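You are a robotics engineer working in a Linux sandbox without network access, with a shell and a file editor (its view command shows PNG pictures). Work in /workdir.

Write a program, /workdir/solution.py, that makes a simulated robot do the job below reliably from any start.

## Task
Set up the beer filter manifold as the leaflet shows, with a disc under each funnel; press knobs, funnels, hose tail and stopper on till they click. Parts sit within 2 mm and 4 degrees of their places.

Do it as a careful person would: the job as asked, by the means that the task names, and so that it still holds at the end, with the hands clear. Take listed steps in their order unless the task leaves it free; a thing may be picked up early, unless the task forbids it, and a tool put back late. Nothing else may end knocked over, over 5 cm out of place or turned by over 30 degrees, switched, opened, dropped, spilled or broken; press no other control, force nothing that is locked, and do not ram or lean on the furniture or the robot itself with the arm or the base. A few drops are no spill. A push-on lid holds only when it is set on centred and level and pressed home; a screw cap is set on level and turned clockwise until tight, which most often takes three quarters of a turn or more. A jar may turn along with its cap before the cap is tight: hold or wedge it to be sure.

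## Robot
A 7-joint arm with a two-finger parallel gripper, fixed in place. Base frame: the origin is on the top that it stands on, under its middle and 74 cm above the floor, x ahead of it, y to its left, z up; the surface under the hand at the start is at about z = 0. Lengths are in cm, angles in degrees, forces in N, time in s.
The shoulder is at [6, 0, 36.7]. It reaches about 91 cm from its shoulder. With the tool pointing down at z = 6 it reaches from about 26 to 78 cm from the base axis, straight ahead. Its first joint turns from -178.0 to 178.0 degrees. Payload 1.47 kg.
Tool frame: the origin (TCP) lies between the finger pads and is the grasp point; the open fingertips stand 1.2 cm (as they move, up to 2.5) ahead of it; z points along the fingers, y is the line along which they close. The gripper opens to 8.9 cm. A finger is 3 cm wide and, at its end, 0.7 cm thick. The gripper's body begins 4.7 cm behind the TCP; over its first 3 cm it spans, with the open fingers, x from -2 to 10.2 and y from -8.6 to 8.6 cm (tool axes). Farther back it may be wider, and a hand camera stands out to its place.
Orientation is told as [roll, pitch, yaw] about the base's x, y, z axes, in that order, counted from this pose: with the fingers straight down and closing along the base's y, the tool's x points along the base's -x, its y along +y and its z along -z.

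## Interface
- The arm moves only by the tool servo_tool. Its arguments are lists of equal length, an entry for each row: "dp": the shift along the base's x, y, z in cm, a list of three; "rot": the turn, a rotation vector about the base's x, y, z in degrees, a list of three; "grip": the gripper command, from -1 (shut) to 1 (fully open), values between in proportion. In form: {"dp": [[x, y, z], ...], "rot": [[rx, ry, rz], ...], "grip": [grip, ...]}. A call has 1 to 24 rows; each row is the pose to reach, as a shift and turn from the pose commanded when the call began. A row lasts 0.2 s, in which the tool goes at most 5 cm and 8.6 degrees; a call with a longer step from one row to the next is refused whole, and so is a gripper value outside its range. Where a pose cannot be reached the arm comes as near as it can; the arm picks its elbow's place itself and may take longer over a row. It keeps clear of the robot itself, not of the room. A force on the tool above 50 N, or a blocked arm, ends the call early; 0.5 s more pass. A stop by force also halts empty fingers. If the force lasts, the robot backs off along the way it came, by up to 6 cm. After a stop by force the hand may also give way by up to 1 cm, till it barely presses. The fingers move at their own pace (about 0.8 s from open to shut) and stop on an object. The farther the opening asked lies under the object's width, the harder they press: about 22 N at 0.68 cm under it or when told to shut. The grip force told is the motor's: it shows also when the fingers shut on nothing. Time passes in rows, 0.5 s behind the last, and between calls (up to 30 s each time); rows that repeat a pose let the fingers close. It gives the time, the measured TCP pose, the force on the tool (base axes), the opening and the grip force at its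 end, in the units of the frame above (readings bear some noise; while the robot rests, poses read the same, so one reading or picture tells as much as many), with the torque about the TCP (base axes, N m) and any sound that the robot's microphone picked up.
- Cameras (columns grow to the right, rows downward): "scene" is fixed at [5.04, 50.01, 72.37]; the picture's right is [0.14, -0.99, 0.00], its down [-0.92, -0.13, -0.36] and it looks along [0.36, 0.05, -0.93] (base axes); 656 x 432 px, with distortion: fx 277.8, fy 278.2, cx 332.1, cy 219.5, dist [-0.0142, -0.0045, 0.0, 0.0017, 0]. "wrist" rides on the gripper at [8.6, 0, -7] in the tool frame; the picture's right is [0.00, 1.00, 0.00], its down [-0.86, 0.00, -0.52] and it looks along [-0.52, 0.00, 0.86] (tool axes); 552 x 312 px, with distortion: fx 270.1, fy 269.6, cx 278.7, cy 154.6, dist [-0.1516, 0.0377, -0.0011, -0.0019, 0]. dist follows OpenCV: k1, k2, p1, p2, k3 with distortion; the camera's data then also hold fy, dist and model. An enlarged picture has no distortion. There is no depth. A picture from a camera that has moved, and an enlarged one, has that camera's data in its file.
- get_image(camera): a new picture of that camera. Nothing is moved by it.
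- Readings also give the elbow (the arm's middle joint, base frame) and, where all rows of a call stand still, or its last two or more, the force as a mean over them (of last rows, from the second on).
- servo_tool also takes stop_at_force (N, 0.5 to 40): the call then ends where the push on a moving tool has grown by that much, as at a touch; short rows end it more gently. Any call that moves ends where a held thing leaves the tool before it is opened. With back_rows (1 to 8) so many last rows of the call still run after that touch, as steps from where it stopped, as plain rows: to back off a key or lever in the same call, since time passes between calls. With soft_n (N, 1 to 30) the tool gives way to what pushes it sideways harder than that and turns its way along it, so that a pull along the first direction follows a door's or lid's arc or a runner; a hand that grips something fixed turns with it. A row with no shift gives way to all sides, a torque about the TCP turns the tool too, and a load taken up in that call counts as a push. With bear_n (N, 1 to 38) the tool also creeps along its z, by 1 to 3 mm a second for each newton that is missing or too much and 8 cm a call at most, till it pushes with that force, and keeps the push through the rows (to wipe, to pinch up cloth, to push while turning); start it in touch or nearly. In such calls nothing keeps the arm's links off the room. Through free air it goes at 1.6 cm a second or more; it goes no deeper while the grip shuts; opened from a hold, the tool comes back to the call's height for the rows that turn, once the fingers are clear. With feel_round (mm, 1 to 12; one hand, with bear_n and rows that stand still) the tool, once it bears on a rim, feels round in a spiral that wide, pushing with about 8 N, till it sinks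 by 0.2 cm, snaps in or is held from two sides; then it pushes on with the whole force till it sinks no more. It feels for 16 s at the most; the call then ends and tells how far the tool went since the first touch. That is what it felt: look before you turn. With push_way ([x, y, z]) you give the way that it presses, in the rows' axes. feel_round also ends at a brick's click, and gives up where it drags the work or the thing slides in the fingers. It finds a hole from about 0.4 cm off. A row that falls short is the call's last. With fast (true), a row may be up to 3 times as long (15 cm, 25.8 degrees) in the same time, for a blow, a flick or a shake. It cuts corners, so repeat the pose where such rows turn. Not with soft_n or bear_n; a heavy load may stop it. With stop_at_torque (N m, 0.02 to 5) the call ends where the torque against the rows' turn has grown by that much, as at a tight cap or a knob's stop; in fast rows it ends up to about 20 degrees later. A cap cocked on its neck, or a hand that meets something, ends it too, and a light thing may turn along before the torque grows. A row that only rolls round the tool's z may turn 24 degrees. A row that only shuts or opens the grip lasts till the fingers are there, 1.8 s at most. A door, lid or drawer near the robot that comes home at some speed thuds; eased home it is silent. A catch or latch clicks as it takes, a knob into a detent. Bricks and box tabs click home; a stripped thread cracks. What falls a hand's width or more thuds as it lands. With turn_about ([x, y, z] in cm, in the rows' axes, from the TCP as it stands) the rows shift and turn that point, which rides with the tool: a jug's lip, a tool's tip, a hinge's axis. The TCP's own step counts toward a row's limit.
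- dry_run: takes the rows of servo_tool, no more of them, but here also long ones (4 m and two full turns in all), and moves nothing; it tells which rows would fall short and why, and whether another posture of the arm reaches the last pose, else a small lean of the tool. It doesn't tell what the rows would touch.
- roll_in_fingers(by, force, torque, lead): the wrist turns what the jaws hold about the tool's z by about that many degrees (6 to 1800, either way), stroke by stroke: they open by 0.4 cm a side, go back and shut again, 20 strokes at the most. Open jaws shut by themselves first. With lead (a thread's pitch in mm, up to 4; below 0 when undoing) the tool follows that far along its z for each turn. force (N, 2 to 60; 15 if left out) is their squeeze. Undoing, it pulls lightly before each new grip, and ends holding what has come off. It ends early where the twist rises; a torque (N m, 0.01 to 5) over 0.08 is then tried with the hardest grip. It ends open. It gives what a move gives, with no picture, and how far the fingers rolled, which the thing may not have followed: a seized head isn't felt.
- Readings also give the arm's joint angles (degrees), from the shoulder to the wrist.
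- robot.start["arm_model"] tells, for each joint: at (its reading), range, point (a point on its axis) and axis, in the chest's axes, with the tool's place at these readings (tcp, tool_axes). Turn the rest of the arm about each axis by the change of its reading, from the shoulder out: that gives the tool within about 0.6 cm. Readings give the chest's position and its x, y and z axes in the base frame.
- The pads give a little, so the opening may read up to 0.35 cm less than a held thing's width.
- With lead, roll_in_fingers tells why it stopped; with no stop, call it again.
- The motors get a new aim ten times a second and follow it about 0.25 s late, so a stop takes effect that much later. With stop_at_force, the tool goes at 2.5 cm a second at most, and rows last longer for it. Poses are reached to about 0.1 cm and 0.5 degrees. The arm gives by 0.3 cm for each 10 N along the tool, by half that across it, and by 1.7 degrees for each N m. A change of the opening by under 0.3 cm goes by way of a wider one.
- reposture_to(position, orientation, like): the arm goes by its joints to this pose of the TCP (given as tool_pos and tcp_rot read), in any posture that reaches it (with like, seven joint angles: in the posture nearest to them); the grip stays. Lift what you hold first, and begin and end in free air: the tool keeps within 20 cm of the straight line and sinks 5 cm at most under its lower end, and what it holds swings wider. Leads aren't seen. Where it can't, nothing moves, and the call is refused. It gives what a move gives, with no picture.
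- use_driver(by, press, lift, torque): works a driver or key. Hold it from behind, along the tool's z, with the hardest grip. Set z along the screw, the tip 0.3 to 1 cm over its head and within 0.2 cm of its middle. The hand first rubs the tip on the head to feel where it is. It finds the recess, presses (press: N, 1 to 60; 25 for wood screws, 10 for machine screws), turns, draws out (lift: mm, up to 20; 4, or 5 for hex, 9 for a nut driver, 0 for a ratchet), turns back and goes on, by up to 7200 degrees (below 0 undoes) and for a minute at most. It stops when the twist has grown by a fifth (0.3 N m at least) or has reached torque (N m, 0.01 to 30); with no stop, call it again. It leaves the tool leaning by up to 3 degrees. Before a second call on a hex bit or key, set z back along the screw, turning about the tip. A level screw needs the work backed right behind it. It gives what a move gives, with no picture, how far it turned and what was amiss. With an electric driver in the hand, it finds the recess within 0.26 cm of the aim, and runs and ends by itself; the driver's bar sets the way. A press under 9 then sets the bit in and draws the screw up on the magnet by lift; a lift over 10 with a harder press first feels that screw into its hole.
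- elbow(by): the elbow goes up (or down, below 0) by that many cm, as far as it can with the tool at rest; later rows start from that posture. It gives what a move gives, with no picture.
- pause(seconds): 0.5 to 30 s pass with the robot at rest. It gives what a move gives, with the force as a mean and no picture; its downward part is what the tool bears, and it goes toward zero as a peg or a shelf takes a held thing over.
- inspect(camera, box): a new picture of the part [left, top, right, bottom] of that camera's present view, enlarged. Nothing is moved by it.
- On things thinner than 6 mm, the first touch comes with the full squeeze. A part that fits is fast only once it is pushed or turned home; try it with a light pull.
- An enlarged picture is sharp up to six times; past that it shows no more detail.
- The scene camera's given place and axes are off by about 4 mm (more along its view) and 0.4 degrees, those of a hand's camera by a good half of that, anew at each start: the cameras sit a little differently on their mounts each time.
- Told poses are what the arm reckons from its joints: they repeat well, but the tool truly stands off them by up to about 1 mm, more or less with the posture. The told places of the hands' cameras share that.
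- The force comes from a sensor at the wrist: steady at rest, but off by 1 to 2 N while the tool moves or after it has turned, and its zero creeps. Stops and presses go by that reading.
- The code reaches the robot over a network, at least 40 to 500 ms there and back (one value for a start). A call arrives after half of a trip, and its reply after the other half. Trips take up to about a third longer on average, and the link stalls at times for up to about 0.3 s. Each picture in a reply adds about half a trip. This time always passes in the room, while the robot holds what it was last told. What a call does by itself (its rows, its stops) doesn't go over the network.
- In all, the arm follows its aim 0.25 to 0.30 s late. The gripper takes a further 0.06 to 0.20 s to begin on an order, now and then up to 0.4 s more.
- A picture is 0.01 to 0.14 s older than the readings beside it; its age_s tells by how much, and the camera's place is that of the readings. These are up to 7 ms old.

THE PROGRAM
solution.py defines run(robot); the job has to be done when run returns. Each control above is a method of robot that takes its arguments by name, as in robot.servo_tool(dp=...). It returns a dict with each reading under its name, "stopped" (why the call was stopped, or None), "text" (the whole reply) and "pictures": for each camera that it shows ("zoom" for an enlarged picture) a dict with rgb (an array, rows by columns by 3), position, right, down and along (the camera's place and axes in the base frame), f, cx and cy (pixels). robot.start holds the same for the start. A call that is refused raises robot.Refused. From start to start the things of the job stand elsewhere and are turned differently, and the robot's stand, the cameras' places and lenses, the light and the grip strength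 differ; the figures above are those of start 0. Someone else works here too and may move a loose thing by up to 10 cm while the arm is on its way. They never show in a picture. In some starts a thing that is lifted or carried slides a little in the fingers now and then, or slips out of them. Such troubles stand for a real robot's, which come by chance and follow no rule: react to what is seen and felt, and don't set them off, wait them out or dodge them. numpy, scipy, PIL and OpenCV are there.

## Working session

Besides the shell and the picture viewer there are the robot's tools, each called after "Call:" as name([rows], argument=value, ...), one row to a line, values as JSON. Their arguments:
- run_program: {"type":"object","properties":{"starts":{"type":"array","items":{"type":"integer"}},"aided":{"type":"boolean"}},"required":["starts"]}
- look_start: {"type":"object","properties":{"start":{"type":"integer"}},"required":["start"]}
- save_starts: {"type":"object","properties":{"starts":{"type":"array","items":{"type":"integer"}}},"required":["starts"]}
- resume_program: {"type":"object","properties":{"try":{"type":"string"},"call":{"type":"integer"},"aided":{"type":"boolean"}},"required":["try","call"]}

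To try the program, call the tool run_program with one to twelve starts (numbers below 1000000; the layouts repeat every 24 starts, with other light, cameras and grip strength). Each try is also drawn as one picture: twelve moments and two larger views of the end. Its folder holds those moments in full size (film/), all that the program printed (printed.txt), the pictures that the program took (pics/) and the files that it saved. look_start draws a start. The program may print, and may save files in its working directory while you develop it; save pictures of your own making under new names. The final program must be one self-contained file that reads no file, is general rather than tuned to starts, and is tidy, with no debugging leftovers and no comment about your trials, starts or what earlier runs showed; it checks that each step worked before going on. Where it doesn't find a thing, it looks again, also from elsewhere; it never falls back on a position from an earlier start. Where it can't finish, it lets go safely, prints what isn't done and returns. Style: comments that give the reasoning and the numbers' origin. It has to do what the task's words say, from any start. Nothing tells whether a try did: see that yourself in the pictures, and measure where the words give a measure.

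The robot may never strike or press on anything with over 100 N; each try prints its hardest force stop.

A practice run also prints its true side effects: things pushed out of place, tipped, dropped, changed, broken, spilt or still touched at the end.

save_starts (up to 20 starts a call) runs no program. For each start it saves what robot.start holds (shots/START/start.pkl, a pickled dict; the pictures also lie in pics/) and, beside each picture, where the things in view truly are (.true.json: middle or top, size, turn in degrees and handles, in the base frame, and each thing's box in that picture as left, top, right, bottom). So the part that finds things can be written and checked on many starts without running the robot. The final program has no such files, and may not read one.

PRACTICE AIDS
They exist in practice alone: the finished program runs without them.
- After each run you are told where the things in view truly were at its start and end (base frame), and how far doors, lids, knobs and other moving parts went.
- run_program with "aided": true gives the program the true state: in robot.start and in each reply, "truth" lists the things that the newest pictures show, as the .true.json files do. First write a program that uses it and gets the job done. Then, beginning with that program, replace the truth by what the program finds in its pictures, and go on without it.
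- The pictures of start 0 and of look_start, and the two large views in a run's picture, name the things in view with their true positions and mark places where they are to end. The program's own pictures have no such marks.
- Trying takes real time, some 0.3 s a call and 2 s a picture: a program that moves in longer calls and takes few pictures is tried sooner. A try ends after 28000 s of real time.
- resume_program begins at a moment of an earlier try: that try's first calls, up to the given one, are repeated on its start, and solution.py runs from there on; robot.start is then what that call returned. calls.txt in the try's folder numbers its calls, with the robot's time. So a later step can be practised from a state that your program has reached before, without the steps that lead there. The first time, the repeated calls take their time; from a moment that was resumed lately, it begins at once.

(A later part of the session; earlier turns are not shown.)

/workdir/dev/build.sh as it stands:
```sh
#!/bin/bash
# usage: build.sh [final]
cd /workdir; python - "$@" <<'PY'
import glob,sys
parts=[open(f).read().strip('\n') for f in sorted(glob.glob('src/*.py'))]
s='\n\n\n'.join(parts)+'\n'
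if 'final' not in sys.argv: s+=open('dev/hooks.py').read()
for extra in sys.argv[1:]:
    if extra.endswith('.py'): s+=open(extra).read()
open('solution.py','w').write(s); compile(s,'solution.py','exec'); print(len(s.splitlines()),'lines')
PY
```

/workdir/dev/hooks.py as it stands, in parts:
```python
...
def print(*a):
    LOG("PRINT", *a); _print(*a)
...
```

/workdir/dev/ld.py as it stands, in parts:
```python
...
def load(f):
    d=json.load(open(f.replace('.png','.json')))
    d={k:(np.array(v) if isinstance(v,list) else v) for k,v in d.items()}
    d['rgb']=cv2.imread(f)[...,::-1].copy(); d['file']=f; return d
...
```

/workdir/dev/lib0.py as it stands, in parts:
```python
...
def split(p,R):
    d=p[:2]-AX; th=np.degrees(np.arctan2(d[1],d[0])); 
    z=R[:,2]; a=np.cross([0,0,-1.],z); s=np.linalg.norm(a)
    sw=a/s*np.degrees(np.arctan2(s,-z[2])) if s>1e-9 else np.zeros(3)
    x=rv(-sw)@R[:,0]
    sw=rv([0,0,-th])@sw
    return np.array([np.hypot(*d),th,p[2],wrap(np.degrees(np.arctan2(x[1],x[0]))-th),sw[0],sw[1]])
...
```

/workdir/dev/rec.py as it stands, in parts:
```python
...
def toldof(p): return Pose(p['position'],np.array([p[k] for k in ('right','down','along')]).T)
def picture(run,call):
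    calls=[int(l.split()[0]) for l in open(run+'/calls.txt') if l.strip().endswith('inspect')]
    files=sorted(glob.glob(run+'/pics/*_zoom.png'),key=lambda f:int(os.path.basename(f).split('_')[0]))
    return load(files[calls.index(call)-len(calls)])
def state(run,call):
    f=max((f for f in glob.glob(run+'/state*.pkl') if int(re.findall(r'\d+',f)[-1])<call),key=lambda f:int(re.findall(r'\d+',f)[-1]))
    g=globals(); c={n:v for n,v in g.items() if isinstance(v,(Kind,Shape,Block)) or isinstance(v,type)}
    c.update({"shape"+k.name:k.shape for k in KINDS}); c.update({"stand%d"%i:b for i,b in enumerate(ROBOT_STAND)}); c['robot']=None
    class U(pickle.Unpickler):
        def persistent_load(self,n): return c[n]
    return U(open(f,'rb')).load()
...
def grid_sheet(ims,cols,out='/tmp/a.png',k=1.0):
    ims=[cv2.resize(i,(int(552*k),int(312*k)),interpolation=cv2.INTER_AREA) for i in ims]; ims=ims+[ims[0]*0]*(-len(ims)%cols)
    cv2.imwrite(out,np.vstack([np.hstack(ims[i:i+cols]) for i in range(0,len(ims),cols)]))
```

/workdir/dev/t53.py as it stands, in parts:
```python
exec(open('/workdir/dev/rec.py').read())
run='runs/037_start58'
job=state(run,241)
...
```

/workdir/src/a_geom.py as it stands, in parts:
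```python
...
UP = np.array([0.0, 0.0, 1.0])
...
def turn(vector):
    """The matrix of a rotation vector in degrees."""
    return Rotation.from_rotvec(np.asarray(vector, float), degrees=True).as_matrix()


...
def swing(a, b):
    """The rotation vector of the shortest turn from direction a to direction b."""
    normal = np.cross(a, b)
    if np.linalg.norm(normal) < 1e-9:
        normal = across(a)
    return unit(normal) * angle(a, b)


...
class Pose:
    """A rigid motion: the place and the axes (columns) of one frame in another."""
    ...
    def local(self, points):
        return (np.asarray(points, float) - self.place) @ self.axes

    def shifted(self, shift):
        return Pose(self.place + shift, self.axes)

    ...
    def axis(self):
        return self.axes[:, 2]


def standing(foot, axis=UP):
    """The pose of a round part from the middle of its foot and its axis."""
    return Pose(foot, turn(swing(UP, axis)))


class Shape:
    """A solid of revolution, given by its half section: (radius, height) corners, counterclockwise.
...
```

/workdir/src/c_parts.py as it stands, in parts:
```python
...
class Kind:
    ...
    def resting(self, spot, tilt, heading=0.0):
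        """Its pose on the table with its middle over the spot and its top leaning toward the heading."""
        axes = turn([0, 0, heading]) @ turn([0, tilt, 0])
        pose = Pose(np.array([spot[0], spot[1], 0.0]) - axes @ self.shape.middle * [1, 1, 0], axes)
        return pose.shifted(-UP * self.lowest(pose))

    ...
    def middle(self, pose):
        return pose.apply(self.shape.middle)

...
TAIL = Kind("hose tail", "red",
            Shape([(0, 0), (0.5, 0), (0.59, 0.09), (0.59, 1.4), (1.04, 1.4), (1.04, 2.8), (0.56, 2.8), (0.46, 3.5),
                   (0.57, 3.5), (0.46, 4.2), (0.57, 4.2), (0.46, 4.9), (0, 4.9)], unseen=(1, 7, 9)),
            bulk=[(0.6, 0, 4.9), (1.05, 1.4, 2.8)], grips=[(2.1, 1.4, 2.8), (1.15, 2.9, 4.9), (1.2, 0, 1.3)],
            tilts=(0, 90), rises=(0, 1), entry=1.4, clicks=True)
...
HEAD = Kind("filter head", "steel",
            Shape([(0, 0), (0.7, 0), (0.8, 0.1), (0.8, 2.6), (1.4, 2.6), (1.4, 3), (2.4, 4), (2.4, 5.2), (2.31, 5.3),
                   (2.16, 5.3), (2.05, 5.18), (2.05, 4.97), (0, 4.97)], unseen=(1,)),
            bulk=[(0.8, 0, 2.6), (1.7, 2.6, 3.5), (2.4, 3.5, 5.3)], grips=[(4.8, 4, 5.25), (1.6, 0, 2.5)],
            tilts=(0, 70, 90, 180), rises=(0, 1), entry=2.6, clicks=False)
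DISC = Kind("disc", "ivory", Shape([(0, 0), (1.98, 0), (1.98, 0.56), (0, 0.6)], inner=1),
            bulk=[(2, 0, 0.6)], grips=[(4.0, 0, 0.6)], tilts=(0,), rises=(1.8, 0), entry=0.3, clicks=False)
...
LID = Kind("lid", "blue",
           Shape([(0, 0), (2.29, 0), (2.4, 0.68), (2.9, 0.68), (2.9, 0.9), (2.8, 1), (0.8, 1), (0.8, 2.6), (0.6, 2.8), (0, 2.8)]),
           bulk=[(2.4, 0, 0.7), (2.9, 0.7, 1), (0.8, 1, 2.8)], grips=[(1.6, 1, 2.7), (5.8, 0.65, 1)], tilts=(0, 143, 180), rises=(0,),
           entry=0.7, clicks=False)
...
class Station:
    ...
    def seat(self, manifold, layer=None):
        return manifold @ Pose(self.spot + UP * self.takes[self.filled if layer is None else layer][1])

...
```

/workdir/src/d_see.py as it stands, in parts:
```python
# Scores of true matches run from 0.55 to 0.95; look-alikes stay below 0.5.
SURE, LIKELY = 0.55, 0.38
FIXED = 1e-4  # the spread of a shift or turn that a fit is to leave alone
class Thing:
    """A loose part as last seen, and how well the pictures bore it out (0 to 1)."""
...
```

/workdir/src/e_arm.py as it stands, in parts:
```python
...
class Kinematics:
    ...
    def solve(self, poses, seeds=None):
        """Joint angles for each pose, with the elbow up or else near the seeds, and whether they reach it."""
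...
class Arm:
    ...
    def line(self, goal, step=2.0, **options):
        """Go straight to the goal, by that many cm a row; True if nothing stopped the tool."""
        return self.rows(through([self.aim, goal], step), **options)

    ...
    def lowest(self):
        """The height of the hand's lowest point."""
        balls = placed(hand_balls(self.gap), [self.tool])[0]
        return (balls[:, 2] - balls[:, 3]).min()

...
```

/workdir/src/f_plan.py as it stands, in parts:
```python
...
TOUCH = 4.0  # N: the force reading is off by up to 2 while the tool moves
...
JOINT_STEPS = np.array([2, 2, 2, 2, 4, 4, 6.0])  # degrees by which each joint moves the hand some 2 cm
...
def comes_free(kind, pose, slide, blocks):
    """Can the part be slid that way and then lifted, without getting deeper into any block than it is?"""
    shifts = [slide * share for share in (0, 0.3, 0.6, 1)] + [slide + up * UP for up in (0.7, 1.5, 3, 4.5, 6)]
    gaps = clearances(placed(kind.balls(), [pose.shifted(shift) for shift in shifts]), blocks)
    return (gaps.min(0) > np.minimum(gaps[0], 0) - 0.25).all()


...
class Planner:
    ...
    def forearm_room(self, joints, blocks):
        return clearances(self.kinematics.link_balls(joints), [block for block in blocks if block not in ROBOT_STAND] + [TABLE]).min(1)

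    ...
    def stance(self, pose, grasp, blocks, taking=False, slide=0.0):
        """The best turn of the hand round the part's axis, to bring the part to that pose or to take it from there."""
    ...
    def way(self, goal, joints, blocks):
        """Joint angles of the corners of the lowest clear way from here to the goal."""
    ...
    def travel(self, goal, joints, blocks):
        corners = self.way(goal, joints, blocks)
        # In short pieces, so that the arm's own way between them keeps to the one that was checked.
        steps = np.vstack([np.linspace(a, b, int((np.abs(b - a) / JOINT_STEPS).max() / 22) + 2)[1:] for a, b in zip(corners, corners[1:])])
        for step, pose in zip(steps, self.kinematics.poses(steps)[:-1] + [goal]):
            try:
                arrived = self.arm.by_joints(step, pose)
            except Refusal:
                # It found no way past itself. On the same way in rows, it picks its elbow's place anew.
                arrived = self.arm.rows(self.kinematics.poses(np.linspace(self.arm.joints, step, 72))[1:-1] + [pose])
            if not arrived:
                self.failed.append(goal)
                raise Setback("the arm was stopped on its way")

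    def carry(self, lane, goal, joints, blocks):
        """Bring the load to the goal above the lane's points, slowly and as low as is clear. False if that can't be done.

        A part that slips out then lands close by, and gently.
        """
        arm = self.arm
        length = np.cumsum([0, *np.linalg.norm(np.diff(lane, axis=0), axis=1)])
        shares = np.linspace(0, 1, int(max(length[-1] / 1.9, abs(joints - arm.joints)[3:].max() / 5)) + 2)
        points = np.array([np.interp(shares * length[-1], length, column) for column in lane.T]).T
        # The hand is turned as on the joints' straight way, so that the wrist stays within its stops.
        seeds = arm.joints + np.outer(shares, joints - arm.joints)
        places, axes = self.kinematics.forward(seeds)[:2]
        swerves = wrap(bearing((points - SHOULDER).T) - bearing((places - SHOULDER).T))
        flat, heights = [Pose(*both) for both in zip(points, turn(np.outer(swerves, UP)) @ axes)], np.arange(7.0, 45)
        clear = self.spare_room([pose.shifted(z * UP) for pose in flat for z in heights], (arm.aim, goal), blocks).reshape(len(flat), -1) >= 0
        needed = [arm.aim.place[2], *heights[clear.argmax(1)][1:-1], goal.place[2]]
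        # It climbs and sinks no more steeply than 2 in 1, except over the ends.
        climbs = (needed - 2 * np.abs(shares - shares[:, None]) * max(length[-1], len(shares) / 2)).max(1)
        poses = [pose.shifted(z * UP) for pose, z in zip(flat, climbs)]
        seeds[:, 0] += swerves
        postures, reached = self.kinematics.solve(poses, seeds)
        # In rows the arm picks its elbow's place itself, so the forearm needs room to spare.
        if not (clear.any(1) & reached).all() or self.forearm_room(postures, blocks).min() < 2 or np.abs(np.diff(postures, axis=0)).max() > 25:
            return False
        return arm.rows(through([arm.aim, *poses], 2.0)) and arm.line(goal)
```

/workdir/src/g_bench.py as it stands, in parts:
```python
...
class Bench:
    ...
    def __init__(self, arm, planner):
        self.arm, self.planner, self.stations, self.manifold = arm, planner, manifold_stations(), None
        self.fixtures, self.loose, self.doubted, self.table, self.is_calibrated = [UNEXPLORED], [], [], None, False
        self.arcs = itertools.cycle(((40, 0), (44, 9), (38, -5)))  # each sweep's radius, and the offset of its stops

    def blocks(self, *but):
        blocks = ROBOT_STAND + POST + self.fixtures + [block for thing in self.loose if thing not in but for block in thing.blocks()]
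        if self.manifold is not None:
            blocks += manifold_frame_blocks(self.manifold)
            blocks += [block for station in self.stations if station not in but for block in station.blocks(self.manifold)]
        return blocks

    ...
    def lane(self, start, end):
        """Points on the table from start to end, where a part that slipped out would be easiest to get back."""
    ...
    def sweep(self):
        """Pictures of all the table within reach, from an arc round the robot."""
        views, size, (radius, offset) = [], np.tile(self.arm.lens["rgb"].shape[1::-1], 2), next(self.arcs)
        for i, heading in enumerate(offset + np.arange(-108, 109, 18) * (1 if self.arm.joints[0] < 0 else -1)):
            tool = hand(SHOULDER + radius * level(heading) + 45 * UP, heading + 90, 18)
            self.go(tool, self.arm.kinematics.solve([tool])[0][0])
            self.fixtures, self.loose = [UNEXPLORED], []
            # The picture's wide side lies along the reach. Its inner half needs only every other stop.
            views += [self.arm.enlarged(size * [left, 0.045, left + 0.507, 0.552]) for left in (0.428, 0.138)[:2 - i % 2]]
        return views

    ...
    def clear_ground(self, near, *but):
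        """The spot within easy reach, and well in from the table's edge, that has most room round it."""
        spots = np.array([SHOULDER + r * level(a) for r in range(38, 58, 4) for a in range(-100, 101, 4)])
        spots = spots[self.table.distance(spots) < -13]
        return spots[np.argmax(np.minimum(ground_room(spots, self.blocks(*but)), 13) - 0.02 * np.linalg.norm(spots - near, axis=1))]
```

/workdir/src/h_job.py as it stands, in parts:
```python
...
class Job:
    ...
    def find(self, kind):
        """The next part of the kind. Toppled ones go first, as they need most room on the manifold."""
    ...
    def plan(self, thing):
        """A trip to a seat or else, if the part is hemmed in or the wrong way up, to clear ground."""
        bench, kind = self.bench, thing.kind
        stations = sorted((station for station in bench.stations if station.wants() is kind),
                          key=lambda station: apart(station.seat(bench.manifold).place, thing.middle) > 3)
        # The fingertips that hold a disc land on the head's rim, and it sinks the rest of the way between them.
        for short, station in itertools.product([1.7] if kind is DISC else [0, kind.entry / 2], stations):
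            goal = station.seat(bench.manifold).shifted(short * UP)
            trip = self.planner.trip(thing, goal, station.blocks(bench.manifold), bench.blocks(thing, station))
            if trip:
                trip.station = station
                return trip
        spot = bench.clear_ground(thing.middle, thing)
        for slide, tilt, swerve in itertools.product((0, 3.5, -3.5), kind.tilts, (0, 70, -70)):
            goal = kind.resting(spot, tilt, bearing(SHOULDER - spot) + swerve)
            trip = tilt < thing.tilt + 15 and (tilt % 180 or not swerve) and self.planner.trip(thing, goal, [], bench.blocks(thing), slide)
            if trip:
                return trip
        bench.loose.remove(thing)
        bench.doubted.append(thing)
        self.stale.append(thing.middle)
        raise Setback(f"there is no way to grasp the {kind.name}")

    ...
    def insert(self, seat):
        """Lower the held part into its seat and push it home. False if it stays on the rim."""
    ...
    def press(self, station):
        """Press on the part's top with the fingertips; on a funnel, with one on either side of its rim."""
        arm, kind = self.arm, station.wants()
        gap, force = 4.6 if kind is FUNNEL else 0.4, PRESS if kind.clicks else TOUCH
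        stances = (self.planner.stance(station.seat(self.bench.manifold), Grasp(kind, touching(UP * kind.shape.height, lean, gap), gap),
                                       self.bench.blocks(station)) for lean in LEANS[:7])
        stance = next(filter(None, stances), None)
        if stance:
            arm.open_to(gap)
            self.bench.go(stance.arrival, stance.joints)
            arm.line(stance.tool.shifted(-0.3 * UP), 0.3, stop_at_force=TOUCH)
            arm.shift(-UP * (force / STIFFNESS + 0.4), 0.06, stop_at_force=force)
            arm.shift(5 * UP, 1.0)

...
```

```bash
cd /workdir && python dev/brief.py runs/037_start5[4-7] runs/037_start7? | cut -c1-200
```

```text
===== runs/037_start54
   #73 found 17; weak: tail[34.3, -28.1, 1.0]:0.67t88 
#73 PLAN valve knob [14.73, 26.51, 0.0] t0 -> left valve a0 w2.4 tip [0.0, 0.25] gaps 0.81 0.84
   #107 PRINT Looking again, as the valve knob is not home. 
   #119 PRESSED ['snap'] 
#192 PLAN hose tail [34.29, -28.08, 1.0] t88 -> [-1.72, -43.77, 1.04] a-90 w2.1 tip [-0.5, 1.0] gaps 0.32 10.41
#214 PLAN hose tail [-1.75, -43.79, 1.05] t90 -> red port a-40 w2.1 tip [0.3, 1.52] gaps 1.86 0.32
   #234 carry False len 60.89 of 45.8 s 0.0 calls 0 dj 136.16 
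#249 PLAN stopper [42.22, -2.95, 0.0] t0 -> black port a0 w2.1 tip [0.0, 1.55] gaps 2.38 0.42
   #280 check stopper True 0.53 dz 0.17 off 0.02 tilt 0.24 views 1 
#564 PLAN funnel [5.25, 36.78, 0.0] t0 -> middle socket a0 w5.6 tip [0.0, 4.3] gaps 9.71 4.3
   #568 below disc True 0.98 dz -0.09 off 0.04 tilt 0.83 views 1 
#692 PLAN lid [56.56, 47.35, 0.0] t0 -> right socket a0 w1.6 tip [0.0, 1.15] gaps 3.98 4.08
   #750 END (923s)
===== runs/037_start55
   #72 found 17; weak: tail[50.6, -12.5, 1.0]:0.64t89 
#107 PLAN valve knob [44.57, 20.95, 0.0] t0 -> middle valve a0 w2.4 tip [0.0, 0.25] gaps 4.02 0.82
   #136 FEEL [0.04, 0.07, 0.96] 
#168 PLAN hose tail [50.61, -12.49, 1.03] t89 -> [7.41, 40.43, 1.04] a-90 w2.1 tip [-0.5, 1.5] gaps 0.36 7.56
#191 PLAN hose tail [7.44, 40.44, 1.05] t90 -> red port a-55 w2.1 tip [0.0, 2.1] gaps 2.51 0.27
#410 PLAN disc [31.55, -17.05, 1.8] t0 -> middle socket a0 w4.0 tip [0.0, -0.9] gaps 0.3 3.98
   #467 check disc True 0.99 dz -0.11 off 0.16 tilt 0.43 views 1 
#467 PLAN disc [32.06, -25.05, 1.8] t0 -> right socket a-6 w4.0 tip [-0.12, -0.84] gaps 0.3 3.76
   #494 insert True [-0.18, 0.0, -1.57] F [-0.25, -0.14, -0.47] [] 
#529 PLAN funnel [55.16, 42.74, 0.0] t0 -> middle socket a0 w5.6 tip [0.0, 4.3] gaps 4.94 5.16
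   #533 below disc False 0.91 dz 0.19 off 0.11 tilt 2.65 views 1 
#660 PLAN lid [35.62, 67.19, 0.0] t0 -> right socket a6 w1.6 tip [0.06, 1.25] gaps 29.48 3.97
   #712 END (936s)
===== runs/037_start56
   #73 found 17; weak:  
#229 PLAN filter head [28.34, -5.76, 0.0] t0 -> left socket a0 w4.8 tip [0.0, 3.48] gaps 5.54 2.47
   #247 STOPPED stopped in row 10: the held thing left the tool; the commanded pose is now the measured one [28.33, -5.72, 9.64] [0.3, -0.3, -0.4] 0.0 
   #247 PRINT Looking again, as it slipped out of the fingers. 
   #257 look_round [28.33, -5.72, 9.64] gone [] new [('filter head', [28.2, -5.7, 2.6], 0, np.float64(0.76))] 
#670 PLAN lid [-1.49, 31.51, 0.0] t0 -> right socket a0 w1.6 tip [0.0, 1.15] gaps 4.07 4.73
   #686 carry False len 72.63 of 49.33 s 0.0 calls 0 dj 82.51 
   #724 END (847s)
===== runs/037_start57
   #73 found 17; weak:  
#131 PLAN valve knob [34.68, 54.26, 0.0] t0 -> right valve a-6 w2.4 tip [0.54, 0.39] gaps 3.16 0.83
   #163 PRINT Looking again, as the valve knob is not home. 
   #175 PRESSED ['snap'] 
#624 PLAN lid [50.75, 46.24, 0.0] t0 -> middle socket a0 w1.6 tip [0.0, 1.15] gaps 8.27 4.67
   #645 load 0.78 d [0.1, 0.0, 0.26] turn [0.13, -3.61, -0.0] 
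#653 PLAN lid [36.6, 62.59, 0.0] t0 -> right socket a0 w1.6 tip [0.0, 1.15] gaps 28.76 4.14
   #663 look 0.92 d [0.33, -0.03, 0.0] tilt 0.0 low 0.0 along% -0.01 
   #674 PRINT Looking again, as it slipped out of the fingers. 
   #675 STOPPED stopped in row 1: the held thing left the tool; the commanded pose is now the measured one [45.01, 25.06, 12.01] [0.2, 0.1, 0.0] 0.0 
   #683 check lid False 0.0 dz -0.31 off 0.14 tilt 2.88 views 2 
   #701 look_round [29.31, 7.43, 16.22] gone [] new [] 
   #711 look_round [44.98, 25.01, 11.99] gone [] new [('lid', [44.8, 30.3, 1.4], 0, np.float64(0.96))] 
#711 PLAN lid [44.75, 30.32, 0.0] t0 -> right socket a0 w1.6 tip [0.0, 1.15] gaps 4.4 4.64
   #766 END (899s)
===== runs/037_start72
   #72 found 17; weak:  
#72 PLAN valve knob [32.9, 65.04, 0.0] t0 -> left valve a0 w2.4 tip [0.0, 0.25] gaps 4.2 0.83
   #85 look none 
   #86 PRINT Looking again, as the valve knob is not where it was. 
   #96 look_round [32.98, 65.02, 1.0] gone [] new [('valve knob', [37.0, 57.0, 1.0], 0, np.float64(0.92))] 
#220 PLAN stopper [41.94, 23.16, 1.0] t0 -> black port a0 w2.1 tip [0.0, 1.55] gaps 2.35 0.41
   #229 look 0.71 d [0.02, -0.05, -1.0] tilt 0.0 low 0.0 along% -0.72 
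   #229 PRINT Looking again, as the stopper lies otherwise than it seemed. 
#229 PLAN stopper [41.96, 23.11, 0.0] t0 -> black port a0 w2.1 tip [0.0, 1.55] gaps 1.82 0.34
   #258 check stopper False 0.61 dz 0.29 off 0.09 tilt 3.91 views 1 
   #258 PRINT Looking again, as the stopper is not home. 
#586 PLAN funnel [19.74, 65.19, 0.0] t0 -> right socket a0 w5.6 tip [0.0, 4.3] gaps 8.38 4.22
   #590 below disc True 0.99 dz -0.09 off 0.07 tilt 0.46 views 1 
#682 PLAN lid [0.84, 69.17, 0.0] t0 -> right socket a0 w1.6 tip [0.0, 1.15] gaps 44.21 4.77
   #734 END (877s)
===== runs/037_start73
   #73 found 17; weak:  
#263 PLAN filter head [20.04, -29.54, 0.0] t0 -> middle socket a0 w4.8 tip [0.0, 3.48] gaps 0.17 2.45
   #273 look 0.78 d [0.05, -0.04, 0.49] tilt 0.0 low 0.49 along% 0.0 
   #276 look 0.84 d [0.01, -0.01, 0.01] tilt 0.0 low 0.5 along% 0.0 
#323 PLAN disc [30.7, -14.7, 1.8] t0 -> left socket a0 w4.0 tip [0.0, -0.9] gaps 0.3 3.97
   #350 load 0.78 d [-0.0, 0.03, 0.42] turn [0.08, 0.44, 0.0] 
   #354 insert True [0.03, -0.02, -0.86] F [-0.09, 0.58, -0.5] [] 
#651 PLAN lid [13.19, 60.63, 0.0] t0 -> right socket a0 w1.6 tip [0.0, 1.15] gaps 40.07 4.05
   #669 STOPPED stopped in row 23: the held thing left the tool; the commanded pose is now the measured one [41.36, 42.68, 12.07] [1.9, -1.4, -0.8] 0.0 
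   #669 PRINT Looking again, as it slipped out of the fingers. 
   #678 check lid False 0.02 dz 0.38 off 0.36 tilt 4.48 views 2 
   #696 look_round [30.54, 2.7, 16.22] gone [] new [] 
   #706 look_round [41.36, 42.68, 12.07] gone [] new [('lid', [34.5, 47.2, 1.4], 0, np.float64(0.95))] 
#706 PLAN lid [34.53, 47.25, 0.0] t0 -> right socket a0 w1.6 tip [0.0, 1.15] gaps 10.28 4.83
   #757 END (910s)
===== runs/037_start74
   #74 found 17; weak:  
#205 PLAN stopper [50.04, -14.76, 0.0] t0 -> black port a0 w2.1 tip [0.0, 1.55] gaps 1.62 0.4
   #236 FEEL [0.04, 0.01, 1.06] 
#271 PLAN filter head [22.8, -19.67, 1.0] t0 -> [44.84, -37.51, 0.0] a0 w4.8 tip [0.0, 3.48] gaps 0.61 9.86
   #287 load 0.75 d [-0.51, 0.02, -0.1] turn [-0.47, -11.6, 0.0] 
#673 PLAN lid [51.22, 40.72, 0.0] t0 -> right socket a0 w1.6 tip [0.0, 1.15] gaps 4.64 4.24
   #704 check lid True 0.54 dz 0.02 off 0.06 tilt 0.28 views 1 
   #728 END (840s)
```

```bash
cd /workdir && python - <<'EOF'
import sys; sys.path.insert(0,'dev'); from sub import sub
sub('f_plan.py',
('''    return (gaps.min(0) > np.minimum(gaps[0], 0) - 0.25).all()
''','''    # A block that it is deep in is a rack, and out of a rack's hole it comes straight up and in no other way.
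    return np.where(gaps[0] < -0.9, not slide.any(), gaps.min(0) > np.minimum(gaps[0], 0) - 0.25).all()
'''))
sub('g_bench.py',
('''        self.arcs = itertools.cycle(((40, 0), (44, 9), (38, -5)))  # each sweep's radius, and the offset of its stops
''','''        self.sweeps = 0
'''),
('''        """Pictures of all the table within reach, from an arc round the robot."""
        views, size, (radius, offset) = [], np.tile(self.arm.lens["rgb"].shape[1::-1], 2), next(self.arcs)
''','''        """Pictures of all the table within reach, from an arc round the robot that differs from the last one."""
        radius, offset = ((40, 0), (44, 9), (38, -5))[self.sweeps % 3]
        views, size = [], np.tile(self.arm.lens["rgb"].shape[1::-1], 2)
        self.sweeps += 1
'''),
('''13) - 0.02 * np''','''13) - 0.06 * np'''))
sub('h_job.py',
('''        for short, station in itertools.product([1.7] if kind is DISC else [0, kind.entry / 2], stations):
            goal = station.seat(bench.manifold).shifted(short * UP)
            trip = self.planner.trip(thing, goal, station.blocks(bench.manifold), bench.blocks(thing, station))
''','''        shorts, slides = [1.7] if kind is DISC else [0, kind.entry / 2], (0, 3.5, -3.5) if kind.lowest(thing.pose) < 0.4 else [0]
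        for slide, short, station in itertools.product(slides, shorts, stations):
            goal = station.seat(bench.manifold).shifted(short * UP)
            trip = self.planner.trip(thing, goal, station.blocks(bench.manifold), bench.blocks(thing, station), slide)
'''),
('''itertools.product((0, 3.5, -3.5), kind.tilts,''','''itertools.product(slides, kind.tilts,'''),
('''arm.line(stance.tool.shifted(-0.3 * UP), 0.3, stop_at_force=TOUCH)''','''arm.line(stance.tool.shifted(-0.3 * UP), 0.1, stop_at_force=TOUCH)'''))
EOF
cat > dev/t54.py <<'EOF'
exec(open('/workdir/dev/rec.py').read())
import warnings,time; warnings.simplefilter('ignore')
for run,call,kind in (('runs/037_start58',241,HEAD),('runs/037_start74',272,HEAD),('runs/037_start59',759,LID),('runs/037_start53',420,HEAD),('runs/037_start54',215,TAIL),('runs/037_start56',671,LID)):
    job=state(run,call); b=job.bench; job.stale=[]
    if run[-2:]=='53': b.loose.append(Thing(HEAD,HEAD.resting([15.6,-48.8],69,96),0.6))
    t=job.find(kind); t0=time.time(); trip=job.plan(t)
    print(run,t.middle.round(1),'->',trip.station and trip.station.name,trip.pick.slide.round(1),'%.0fs'%(time.time()-t0))
    arm=job.arm; b.loose.remove(t); arm.load=trip.grasp; arm.gap=trip.grasp.width
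    arm.aim=arm.tool=trip.pick.tool.shifted(6*UP+trip.pick.slide); arm.joints=arm.kinematics.solve([arm.tool],trip.pick.joints)[0][0]
    arm.rows=lambda *a,**k:True
    loc={}
    def tr(f,e,a):
        if f.f_code.co_name=='carry':
            if e=='return': loc.update(f.f_locals)
            return tr
    sys.settrace(tr); r=job.planner.carry(b.lane(arm.aim.place,trip.place.arrival.place),trip.place.arrival,trip.place.joints,b.blocks()); sys.settrace(None)
    print('   carry',r,'clear',loc['clear'].any(1).all(),'reached',loc['reached'].mean().round(2),'forearm',job.planner.forearm_room(loc['postures'],b.blocks()).min().round(1),'jump',np.abs(np.diff(loc['postures'],axis=0)).max().round(),arm.joints.round(),trip.place.joints.round())
EOF
OMP_NUM_THREADS=1 python dev/t54.py
```

```text
runs/037_start58 [ 12.5 -26.1   3.6] -> left socket [ 0. -0.  0.] 0s
   carry True clear True reached 1.0 forearm 11.9 jump 8.0 [-76. -11.   0. 170.   0.  21. -16.] [ 25. -18.   0. 165.   0.  33. 115.]
runs/037_start74 [ 22.8 -19.7   3.6] -> middle socket [-0. -0.  0.] 0s
   carry True clear True reached 1.0 forearm 11.0 jump 9.0 [-49. -13.   0. 172.  -0.  22.  41.] [ 32. -20.   0. 166.  -0.  33. 113.]
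runs/037_start59 [ 1.9 24.5  1.4] -> left socket [0.6 3.4 0. ] 1s
   carry True clear True reached 1.0 forearm 3.4 jump 6.0 [ 97.   2.   0. 162.   5.  22.  12.] [ 46. -19.   0. 153.   7.  42. 126.]
runs/037_start53 [ 15.6 -48.8   1.8] -> right socket [ 0. -0.  0.] 13s
   carry True clear True reached 1.0 forearm 17.0 jump 8.0 [-74.  26.  -0. 148.  12. -23.  -2.] [-30.   9.   0. 138.  21.  70.  18.]
runs/037_start54 [ -1.3 -41.4   1. ] -> red port [-0. -0.  0.] 4s
   carry False clear True reached 1.0 forearm 8.8 jump 57.0 [-100.   46.   -0.  159.   -0.  -75.   -0.] [  2.   9.  -0. 147. -27.  60. -17.]
runs/037_start56 [-1.5 31.5  1.4] -> right socket [0. 0. 0.] 0s
   carry False clear True reached 1.0 forearm 1.2 jump 9.0 [103.   6.  -0. 159.   0.  15.  63.] [ 16.  -7.   0. 141.   0.  46.  95.]
```

```bash
cd /workdir && python - <<'EOF'
import sys; sys.path.insert(0,'dev'); from sub import sub
sub('f_plan.py',
('''        # In short pieces, so that the arm's own way between them keeps to the one that was checked.
        steps = np.vstack([np.linspace(a, b, int((np.abs(b - a) / JOINT_STEPS).max() / 22) + 2)[1:] for a, b in zip(corners, corners[1:])])
''','''        # In pieces, so that the arm's own way between them keeps to the one that was checked; short ones keep a load slow.
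        piece = JOINT_STEPS * (6 if self.arm.load else 22)
        steps = np.vstack([np.linspace(a, b, int((np.abs(b - a) / piece).max()) + 2)[1:] for a, b in zip(corners, corners[1:])])
'''))
sub('d_see.py',
('''# Scores of true matches run from 0.55 to 0.95; look-alikes stay below 0.5.
''','''# A part in plain view scores from 0.55 to 0.95. One that is half hidden scores less, and so does a look-alike.
'''))
EOF
dev/build.sh final && cat > dev/unused.py <<'EOF'
import ast,re,collections
s=open('/workdir/solution.py').read(); t=ast.parse(s)
uses=collections.Counter()
for n in ast.walk(t):
    if isinstance(n,ast.Name) and isinstance(n.ctx,ast.Load): uses[n.id]+=1
    if isinstance(n,ast.Attribute) and isinstance(n.ctx,ast.Load): uses[n.attr]+=1
defs=set()
for n in ast.walk(t):
    if isinstance(n,(ast.FunctionDef,ast.ClassDef)): defs.add(n.name)
    if isinstance(n,ast.Name) and isinstance(n.ctx,ast.Store): defs.add(n.id)
    if isinstance(n,ast.Attribute) and isinstance(n.ctx,ast.Store): defs.add(n.attr)
    if isinstance(n,ast.alias): defs.add(n.asname or n.name)
print('unused',[d for d in defs if not uses[d] and not d.startswith('_')])
for f in ast.walk(t):
    if isinstance(f,ast.FunctionDef):
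        loads={n.id for n in ast.walk(f) if isinstance(n,ast.Name) and isinstance(n.ctx,ast.Load)}
        st={n.id for n in ast.walk(f) if isinstance(n,ast.Name) and isinstance(n.ctx,ast.Store)}|{a.arg for a in f.args.args}
        if st-loads-{'_','self'}: print(f.name,st-loads-{'_','self'})
print('longest line',max(map(len,s.splitlines())), sum(len(l)>140 for l in s.splitlines()))
print(re.findall(r'.*(?:open\(|start \d|trial|earlier run).*',s))
EOF
python dev/unused.py
```

```text
1919 lines
unused ['standing']
longest line 147 7
[]
```

```bash
cd /workdir && python - <<'EOF'
import sys; sys.path.insert(0,'dev'); from sub import sub
sub('a_geom.py',('''def standing(foot, axis=UP):
    """The pose of a round part from the middle of its foot and its axis."""
    return Pose(foot, turn(swing(UP, axis)))


''',''))
EOF
dev/build.sh final && python dev/unused.py && cp solution.py dev/final_v1.py
```

```text
1914 lines
unused []
longest line 147 7
[]
```

Call:
run_program(starts=[12,13,14,15,16,17,18,19,20,21,22,23])

```text
start 12: the simulator could not run this start; take another

start 13: the simulator could not run this start; take another

start 14: the simulator could not run this start; take another

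start 15: the simulator could not run this start; take another

start 16: the program ran to its end; ended at 1525 s after 791 calls; force stops 0; side effects: none; picture: runs/038_start16/film.png
truly, at the start (base frame, cm): filter manifold middle [31.1, 1.8, 4.1], turned -91.0 degrees; filter head middle [45.4, -10.3, 2.7], turned -2.0 degrees; sintered disc middle [32.5, -23.4, 2.1], turned -79.0 degrees; funnel lid middle [43.2, 7.3, 1.4], turned 99.0 degrees; filter head middle [15.8, -46.8, 2.7], turned -73.0 degrees; sintered disc middle [34.1, -31.3, 2.1], turned -79.0 degrees; funnel lid middle [44.5, 22.9, 1.4], turned 117.0 degrees; filter head middle [51.0, -39.8, 2.7], turned -85.0 degrees; sintered disc middle [35.6, -39.1, 2.1], turned -79.0 degrees; funnel lid middle [25.1, 52.8, 1.4], turned 89.0 degrees; filter funnel middle [45.9, 32.3, 3.4], turned 29.0 degrees; valve knob middle [21.3, 19.8, 1.0], turned -52.0 degrees; filter funnel middle [7.2, 31.6, 3.4], turned 176.0 degrees; valve knob middle [32.0, 34.5, 1.0], turned 78.0 degrees; filter funnel middle [27.5, 43.1, 3.4], turned 138.0 degrees; valve knob middle [36.9, 43.6, 1.0], turned -142.0 degrees
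truly, at the end (base frame, cm): filter manifold middle [31.1, 1.8, 4.1], turned -91.0 degrees; filter head middle [45.4, -10.3, 2.7], turned -2.0 degrees; sintered disc middle [32.5, -23.4, 2.1], turned -79.0 degrees; funnel lid middle [43.2, 7.3, 1.4], turned 99.0 degrees; filter head middle [15.8, -46.8, 2.7], turned -73.0 degrees; sintered disc middle [34.1, -31.3, 2.1], turned -79.0 degrees; funnel lid middle [44.5, 22.9, 1.4], turned 117.0 degrees; filter head middle [51.0, -39.8, 2.7], turned -85.0 degrees; sintered disc middle [35.6, -39.1, 2.1], turned -79.0 degrees; funnel lid middle [25.1, 52.8, 1.4], turned 89.0 degrees; filter funnel middle [45.9, 32.3, 3.4], turned 29.0 degrees; valve knob middle [26.2, 11.4, 5.8], turned -27.0 degrees; filter funnel middle [7.2, 31.6, 3.4], turned 176.0 degrees; valve knob middle [26.1, 1.9, 5.8], turned 126.0 degrees; filter funnel middle [27.5, 43.1, 3.4], turned 138.0 degrees; valve knob middle [25.9, -7.6, 5.8], turned -76.0 degrees
Looking again, as the valve knob is not home.
Looking again, as the valve knob is not where it was.
Looking again, as the stopper is not home.
Looking again, as the stopper lies otherwise than it seemed.
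Looking again, as the stopper is not home.
Looking again, as no stopper showed.
Looking again, as no stopper showed.
Looking again, as no stopper showed.
Looking again, as no stopper showed.
Looking again, as no stopper showed.
Looking again, as no stopper showed.
Looking again, as no stopper showed.
Looking again, as no stopper showed.
Looking again, as no stopper showed.
Looking again, as the stopper is not home.
Looking again, as the stopper lies otherwise than it seemed.
Looking again, as the stopper is not home.
Looking again, as the stopper lies otherwise than it seemed.
Looking again, as the stopper is not where it was.
Looking again, as no stopper showed.
Stopped, as a stopper could not be put on.
Not done: the stopper on the black port.
Not done: the filter head on the left socket.
Not done: the disc on the left socket.
Not done: the funnel on the left socket.
Not done: the lid on the left socket.
Not done: the filter head on the middle socket.
Not done: the disc on the middle socket.
Not done: the funnel on the middle socket.
Not done: the lid on the middle socket.
Not done: the filter head on the right socket.
Not done: the disc on the right socket.
Not done: the funnel on the right socket.
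Not done: the lid on the right socket.

start 17: the program ran to its end; ended at 1471 s after 717 calls; force stops 0; side effects: none; picture: runs/038_start17/film.png
truly, at the start (base frame, cm): filter manifold middle [31.8, 8.1, 4.1], turned -93.0 degrees; filter head middle [50.9, -36.5, 2.7], turned -125.0 degrees; sintered disc middle [32.8, -18.9, 2.1], turned -95.0 degrees; funnel lid middle [34.0, 32.8, 1.4], turned -1.0 degrees; filter head middle [35.7, -44.5, 2.7], turned 127.0 degrees; sintered disc middle [32.0, -26.9, 2.1], turned -95.0 degrees; funnel lid middle [14.2, 29.2, 1.4], turned -108.0 degrees; filter head middle [5.7, -40.5, 2.7], turned -170.0 degrees; sintered disc middle [31.3, -34.8, 2.1], turned -95.0 degrees; funnel lid middle [1.3, 40.3, 1.4], turned -136.0 degrees; filter funnel middle [16.4, 57.6, 3.4], turned 74.0 degrees; valve knob middle [42.0, 28.2, 1.0], turned 81.0 degrees; filter funnel middle [41.0, 43.1, 3.4], turned 10.0 degrees; valve knob middle [29.3, 53.4, 1.0], turned -66.0 degrees; filter funnel middle [56.2, 41.9, 3.4], turned 142.0 degrees; valve knob middle [24.2, 35.6, 1.0], turned -90.0 degrees
truly, at the end (base frame, cm): filter manifold middle [30.8, 8.3, 4.1], turned -96.0 degrees; funnel lid middle [32.0, 17.7, 17.6], turned -2.0 degrees; funnel lid middle [31.0, 8.2, 17.6], turned -159.0 degrees; funnel lid middle [30.0, -1.2, 17.6], turned 124.0 degrees; filter funnel middle [30.0, -1.2, 13.5], turned 21.0 degrees; valve knob middle [26.8, 18.3, 5.8], turned 47.0 degrees; filter funnel middle [32.0, 17.7, 13.5], turned -6.0 degrees; valve knob middle [24.8, -0.6, 5.8], turned -114.0 degrees; filter funnel middle [31.0, 8.3, 13.5], turned 139.0 degrees; valve knob middle [25.8, 8.8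, 5.8], turned -86.0 degrees; hose tail middle [29.3, -7.1, 7.5], turned 53.0 degrees; end stopper middle [32.6, 23.7, 6.6], turned -55.0 degrees; manifold leaflet middle [60.2, 11.3, 13.3], turned -91.0 degrees; filter head holder middle [23.0, -26.0, 1.8], turned -90.0 degrees; disc rest middle [32.0, -26.9, 0.9], turned -95.0 degrees
Looking again, as the valve knob is not home.

start 18: the program ran to its end; ended at 1737 s after 594 calls; force stops 0; side effects: none; picture: runs/038_start18/film.png
truly, at the start (base frame, cm): filter manifold middle [25.0, 10.1, 4.1], turned -91.0 degrees; filter head middle [36.5, -6.9, 2.7], turned -161.0 degrees; sintered disc middle [27.4, -15.8, 2.1], turned -96.0 degrees; funnel lid middle [39.3, 30.5, 1.4], turned -113.0 degrees; filter head middle [8.0, -37.7, 2.7], turned 104.0 degrees; sintered disc middle [26.6, -23.7, 2.1], turned -96.0 degrees; funnel lid middle [35.5, 44.2, 1.4], turned 70.0 degrees; filter head middle [44.3, -35.8, 2.7], turned 101.0 degrees; sintered disc middle [25.8, -31.7, 2.1], turned -96.0 degrees; funnel lid middle [-2.6, 30.9, 1.4], turned -96.0 degrees; filter funnel middle [11.4, 27.6, 3.4], turned 63.0 degrees; valve knob middle [35.9, 14.8, 1.0], turned 89.0 degrees; filter funnel middle [0.5, 43.9, 3.4], turned 134.0 degrees; valve knob middle [18.9, 55.6, 1.0], turned -94.0 degrees; filter funnel middle [33.2, 61.9, 3.4], turned 136.0 degrees; valve knob middle [42.9, 42.5, 1.0], turned 111.0 degrees
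truly, at the end (base frame, cm): filter manifold middle [24.9, 10.1, 4.1], turned -91.0 degrees; filter head middle [36.5, -6.9, 2.7], turned -161.0 degrees; sintered disc middle [27.4, -15.8, 2.1], turned -96.0 degrees; funnel lid middle [39.3, 30.5, 1.4], turned -113.0 degrees; filter head middle [8.0, -37.7, 2.7], turned 104.0 degrees; sintered disc middle [26.6, -23.7, 2.1], turned -96.0 degrees; funnel lid middle [35.5, 44.2, 1.4], turned 70.0 degrees; filter head middle [44.3, -35.8, 2.7], turned 101.0 degrees; sintered disc middle [25.8, -31.7, 2.1], turned -96.0 degrees; funnel lid middle [-2.6, 30.9, 1.4], turned -96.0 degrees; filter funnel middle [11.4, 27.6, 3.4], turned 63.0 degrees; valve knob middle [20.0, 19.6, 5.8], turned 131.0 degrees; filter funnel middle [0.5, 43.9, 3.4], turned 134.0 degrees; valve knob middle [19.8, 0.6, 5.8], turned -79.0 degrees; filter funnel middle [33.2, 61.9, 3.4], turned 136.0 degrees; valve knob middle [19.9, 10.1, 5.8], turned 123.0 degrees
Looking again, as the valve knob is not home.
Looking again, as there is no way to grasp the stopper.
Looking again, as there is no way to grasp the stopper.
Looking again, as there is no way to grasp the stopper.
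Looking again, as there is no way to grasp the stopper.
Looking again, as no stopper showed.
Looking again, as there is no way to grasp the stopper.
Looking again, as there is no way to grasp the stopper.
Looking again, as there is no way to grasp the stopper.
Looking again, as there is no way to grasp the stopper.
Looking again, as there is no way to grasp the stopper.
Looking again, as there is no way to grasp the stopper.
Looking again, as no stopper showed.
Looking again, as there is no way to grasp the stopper.
Looking again, as no stopper showed.
Looking again, as no stopper showed.
Looking again, as there is no way to grasp the stopper.
Looking again, as there is no way to grasp the stopper.
Looking again, as there is no way to grasp the stopper.
Looking again, as there is no way to grasp the stopper.
Looking again, as there is no way to grasp the stopper.
Looking again, as there is no way to grasp the stopper.
Stopped, as a stopper could not be put on.
Not done: the stopper on the black port.
Not done: the filter head on the left socket.
Not done: the disc on the left socket.
Not done: the funnel on the left socket.
Not done: the lid on the left socket.
Not done: the filter head on the middle socket.
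Not done: the disc on the middle socket.
Not done: the funnel on the middle socket.
Not done: the lid on the middle socket.
Not done: the filter head on the right socket.
Not done: the disc on the right socket.
Not done: the funnel on the right socket.
Not done: the lid on the right socket.

start 19: the simulator could not run this start; take another

start 20: the simulator could not run this start; take another

start 21: the simulator could not run this start; take another

start 22: the program ran to its end; ended at 1634 s after 600 calls; force stops 0; side effects: none; picture: runs/038_start22/film.png
truly, at the start (base frame, cm): filter manifold middle [22.4, 21.3, 4.1], turned -103.0 degrees; filter head middle [7.4, -26.2, 2.7], turned 7.0 degrees; sintered disc middle [30.7, -6.7, 2.1], turned -93.0 degrees; funnel lid middle [22.3, 46.9, 1.4], turned 158.0 degrees; filter head middle [10.1, -35.3, 2.7], turned 137.0 degrees; sintered disc middle [30.2, -14.7, 2.1], turned -93.0 degrees; funnel lid middle [35.7, 46.8, 1.4], turned 98.0 degrees; filter head middle [20.5, -22.1, 3.7], turned -92.0 degrees; sintered disc middle [29.8, -22.7, 2.1], turned -93.0 degrees; funnel lid middle [34.0, 72.5, 1.4], turned 35.0 degrees; filter funnel middle [29.3, 57.1, 3.4], turned 6.0 degrees; valve knob middle [41.8, 31.2, 1.0], turned 92.0 degrees; filter funnel middle [11.8, 51.2, 3.4], turned 54.0 degrees; valve knob middle [41.2, 17.4, 1.0], turned 10.0 degrees; filter funnel middle [11.7, 65.5, 3.4], turned -103.0 degrees; valve knob middle [51.8, 52.6, 1.0], turned -31.0 degrees
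truly, at the end (base frame, cm): filter manifold middle [22.3, 21.3, 4.1], turned -103.0 degrees; filter head middle [7.4, -26.2, 2.7], turned 7.0 degrees; sintered disc middle [30.7, -6.7, 2.1], turned -93.0 degrees; funnel lid middle [22.3, 46.9, 1.4], turned 158.0 degrees; filter head middle [10.1, -35.3, 2.7], turned 137.0 degrees; sintered disc middle [30.2, -14.7, 2.1], turned -93.0 degrees; funnel lid middle [35.7, 46.8, 1.4], turned 98.0 degrees; filter head middle [20.5, -22.1, 3.7], turned -92.0 degrees; sintered disc middle [29.8, -22.7, 2.1], turned -93.0 degrees; funnel lid middle [34.0, 72.5, 1.4], turned 35.0 degrees; filter funnel middle [29.3, 57.1, 3.4], turned 6.0 degrees; valve knob middle [17.5, 22.4, 5.8], turned -74.0 degrees; filter funnel middle [11.8, 51.2, 3.4], turned 54.0 degrees; valve knob middle [19.7, 31.7, 5.8], turned 119.0 degrees; filter funnel middle [11.7, 65.5, 3.4], turned -103.0 degrees; valve knob middle [2.0, 37.9, 1.0], turned 24.0 degrees
Stopped, as a valve knob could not be put on.
Not done: the valve knob on the right valve.
Not done: the hose tail on the red port.
Not done: the stopper on the black port.
Not done: the filter head on the left socket.
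Not done: the disc on the left socket.
Not done: the funnel on the left socket.
Not done: the lid on the left socket.
Not done: the filter head on the middle socket.
Not done: the disc on the middle socket.
Not done: the funnel on the middle socket.
Not done: the lid on the middle socket.
Not done: the filter head on the right socket.
Not done: the disc on the right socket.
Not done: the funnel on the right socket.
Not done: the lid on the right socket.

start 23: the simulator could not run this start; take another
```

```bash
cd /workdir && ls runs | tail -14; ls runs/038_start16/film | head -20; free -m; df -h /workdir | tail -1; du -sh runs
```

```text
037_start73
037_start74
038_start12
038_start13
038_start14
038_start15
038_start16
038_start17
038_start18
038_start19
038_start20
038_start21
038_start22
038_start23
00_0s.png
01_36s.png
02_101s.png
03_152s.png
04_219s.png
05_346s.png
06_484s.png
07_738s.png
08_871s.png
09_1051s.png
10_1337s.png
11_1525s.png
               total        used        free      shared  buff/cache   available
Mem:            3984         310        3747          13         101        3674
Swap:              0           0           0
/dev/vda        252G  4.1G   78G   6% /
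2.7G	runs
```

View /workdir/runs/038_start16/film.png

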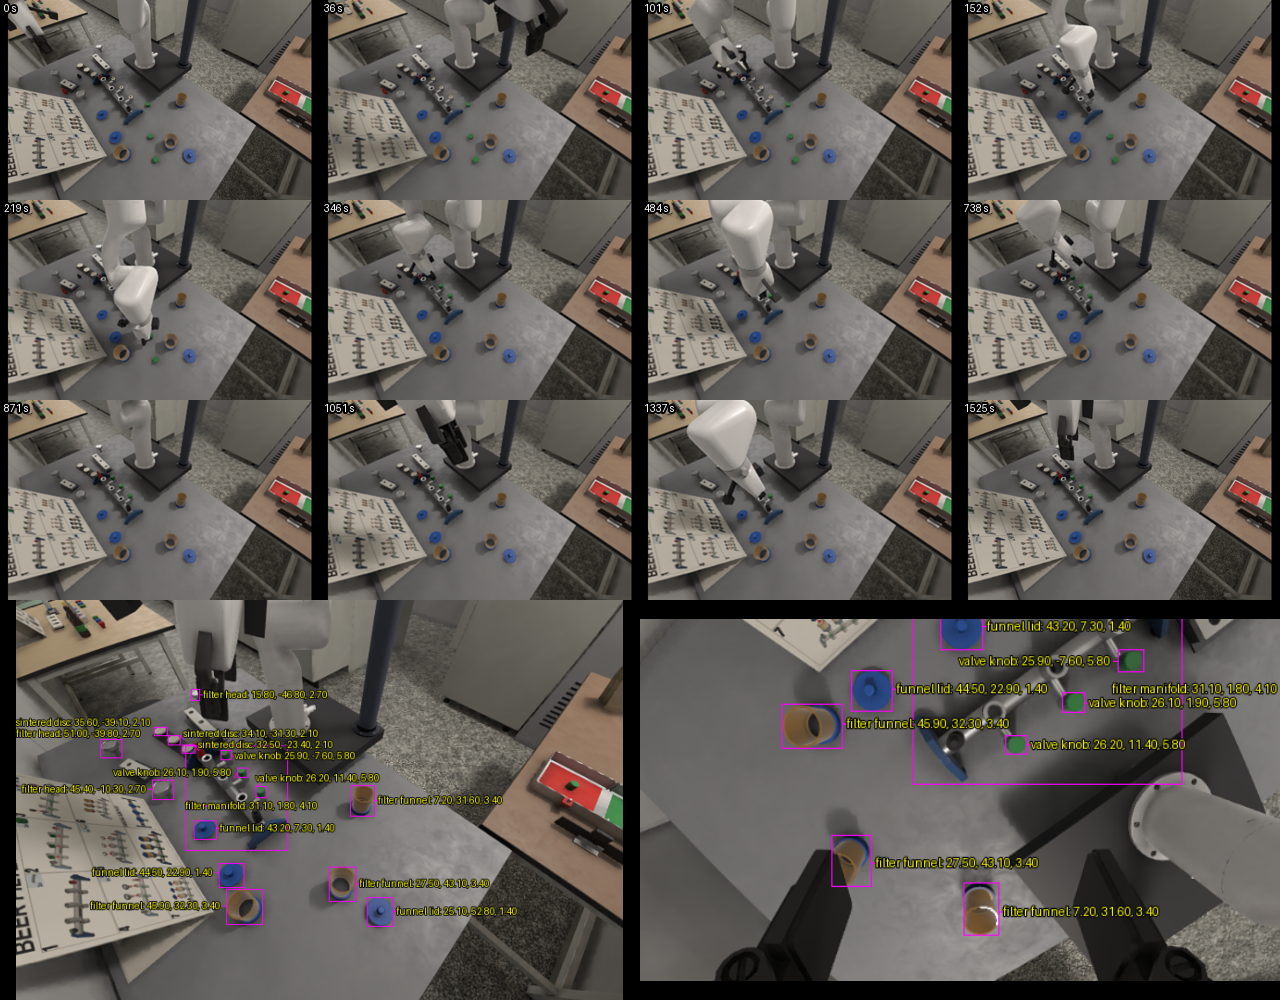

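```bash
cd /workdir && for s in 12 13 14 15 19 20 21 23; do echo "$s: $(ls runs/038_start$s | tr '\n' ' ') pics $(ls runs/038_start$s/pics 2>/dev/null | wc -l)"; done; cat > dev/t55.py <<'EOF'
exec(open('/workdir/dev/rec.py').read())
run=sys.argv[1]; target=np.array(eval(sys.argv[2])); maxd=float(sys.argv[3]); first=int(sys.argv[4]); n=int(sys.argv[5])
calls=[int(l.split()[0]) for l in open(run+'/calls.txt') if l.strip().endswith('inspect')]
files=sorted(glob.glob(run+'/pics/*_zoom.png'),key=lambda f:int(os.path.basename(f).split('_')[0]))
print(len(calls),len(files)); ims=[]
for c,f in zip(calls[-len(files):],files):
    p=load(f); t=toldof(p); s=t.local(target); px=s[:2]/s[2]*p['f']+[p['cx'],p['cy']]
    if c>=first and 0<s[2]<maxd and abs(px[0]-276)<120 and abs(px[1]-156)<110 and p['f']/s[2]>25:
        im=np.clip(p['rgb'][...,::-1]*1.5,0,255).astype(np.uint8).copy(); cv2.putText(im,str(c),(4,300),0,1,(0,0,255),2); ims.append(im)
print(len(ims)); grid_sheet(ims[:n],4,k=0.7)
EOF
python dev/t55.py runs/038_start16 "[31.4,17.3,6.6]" 35 0 16
```

```text
12: pics printed.txt solution.py  pics 44
13: pics printed.txt solution.py  pics 44
14: pics printed.txt solution.py  pics 44
15: pics printed.txt solution.py  pics 44
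19: pics printed.txt solution.py  pics 44
20: pics printed.txt solution.py  pics 44
21: pics printed.txt solution.py  pics 44
23: pics printed.txt solution.py  pics 44
243 243
46
```

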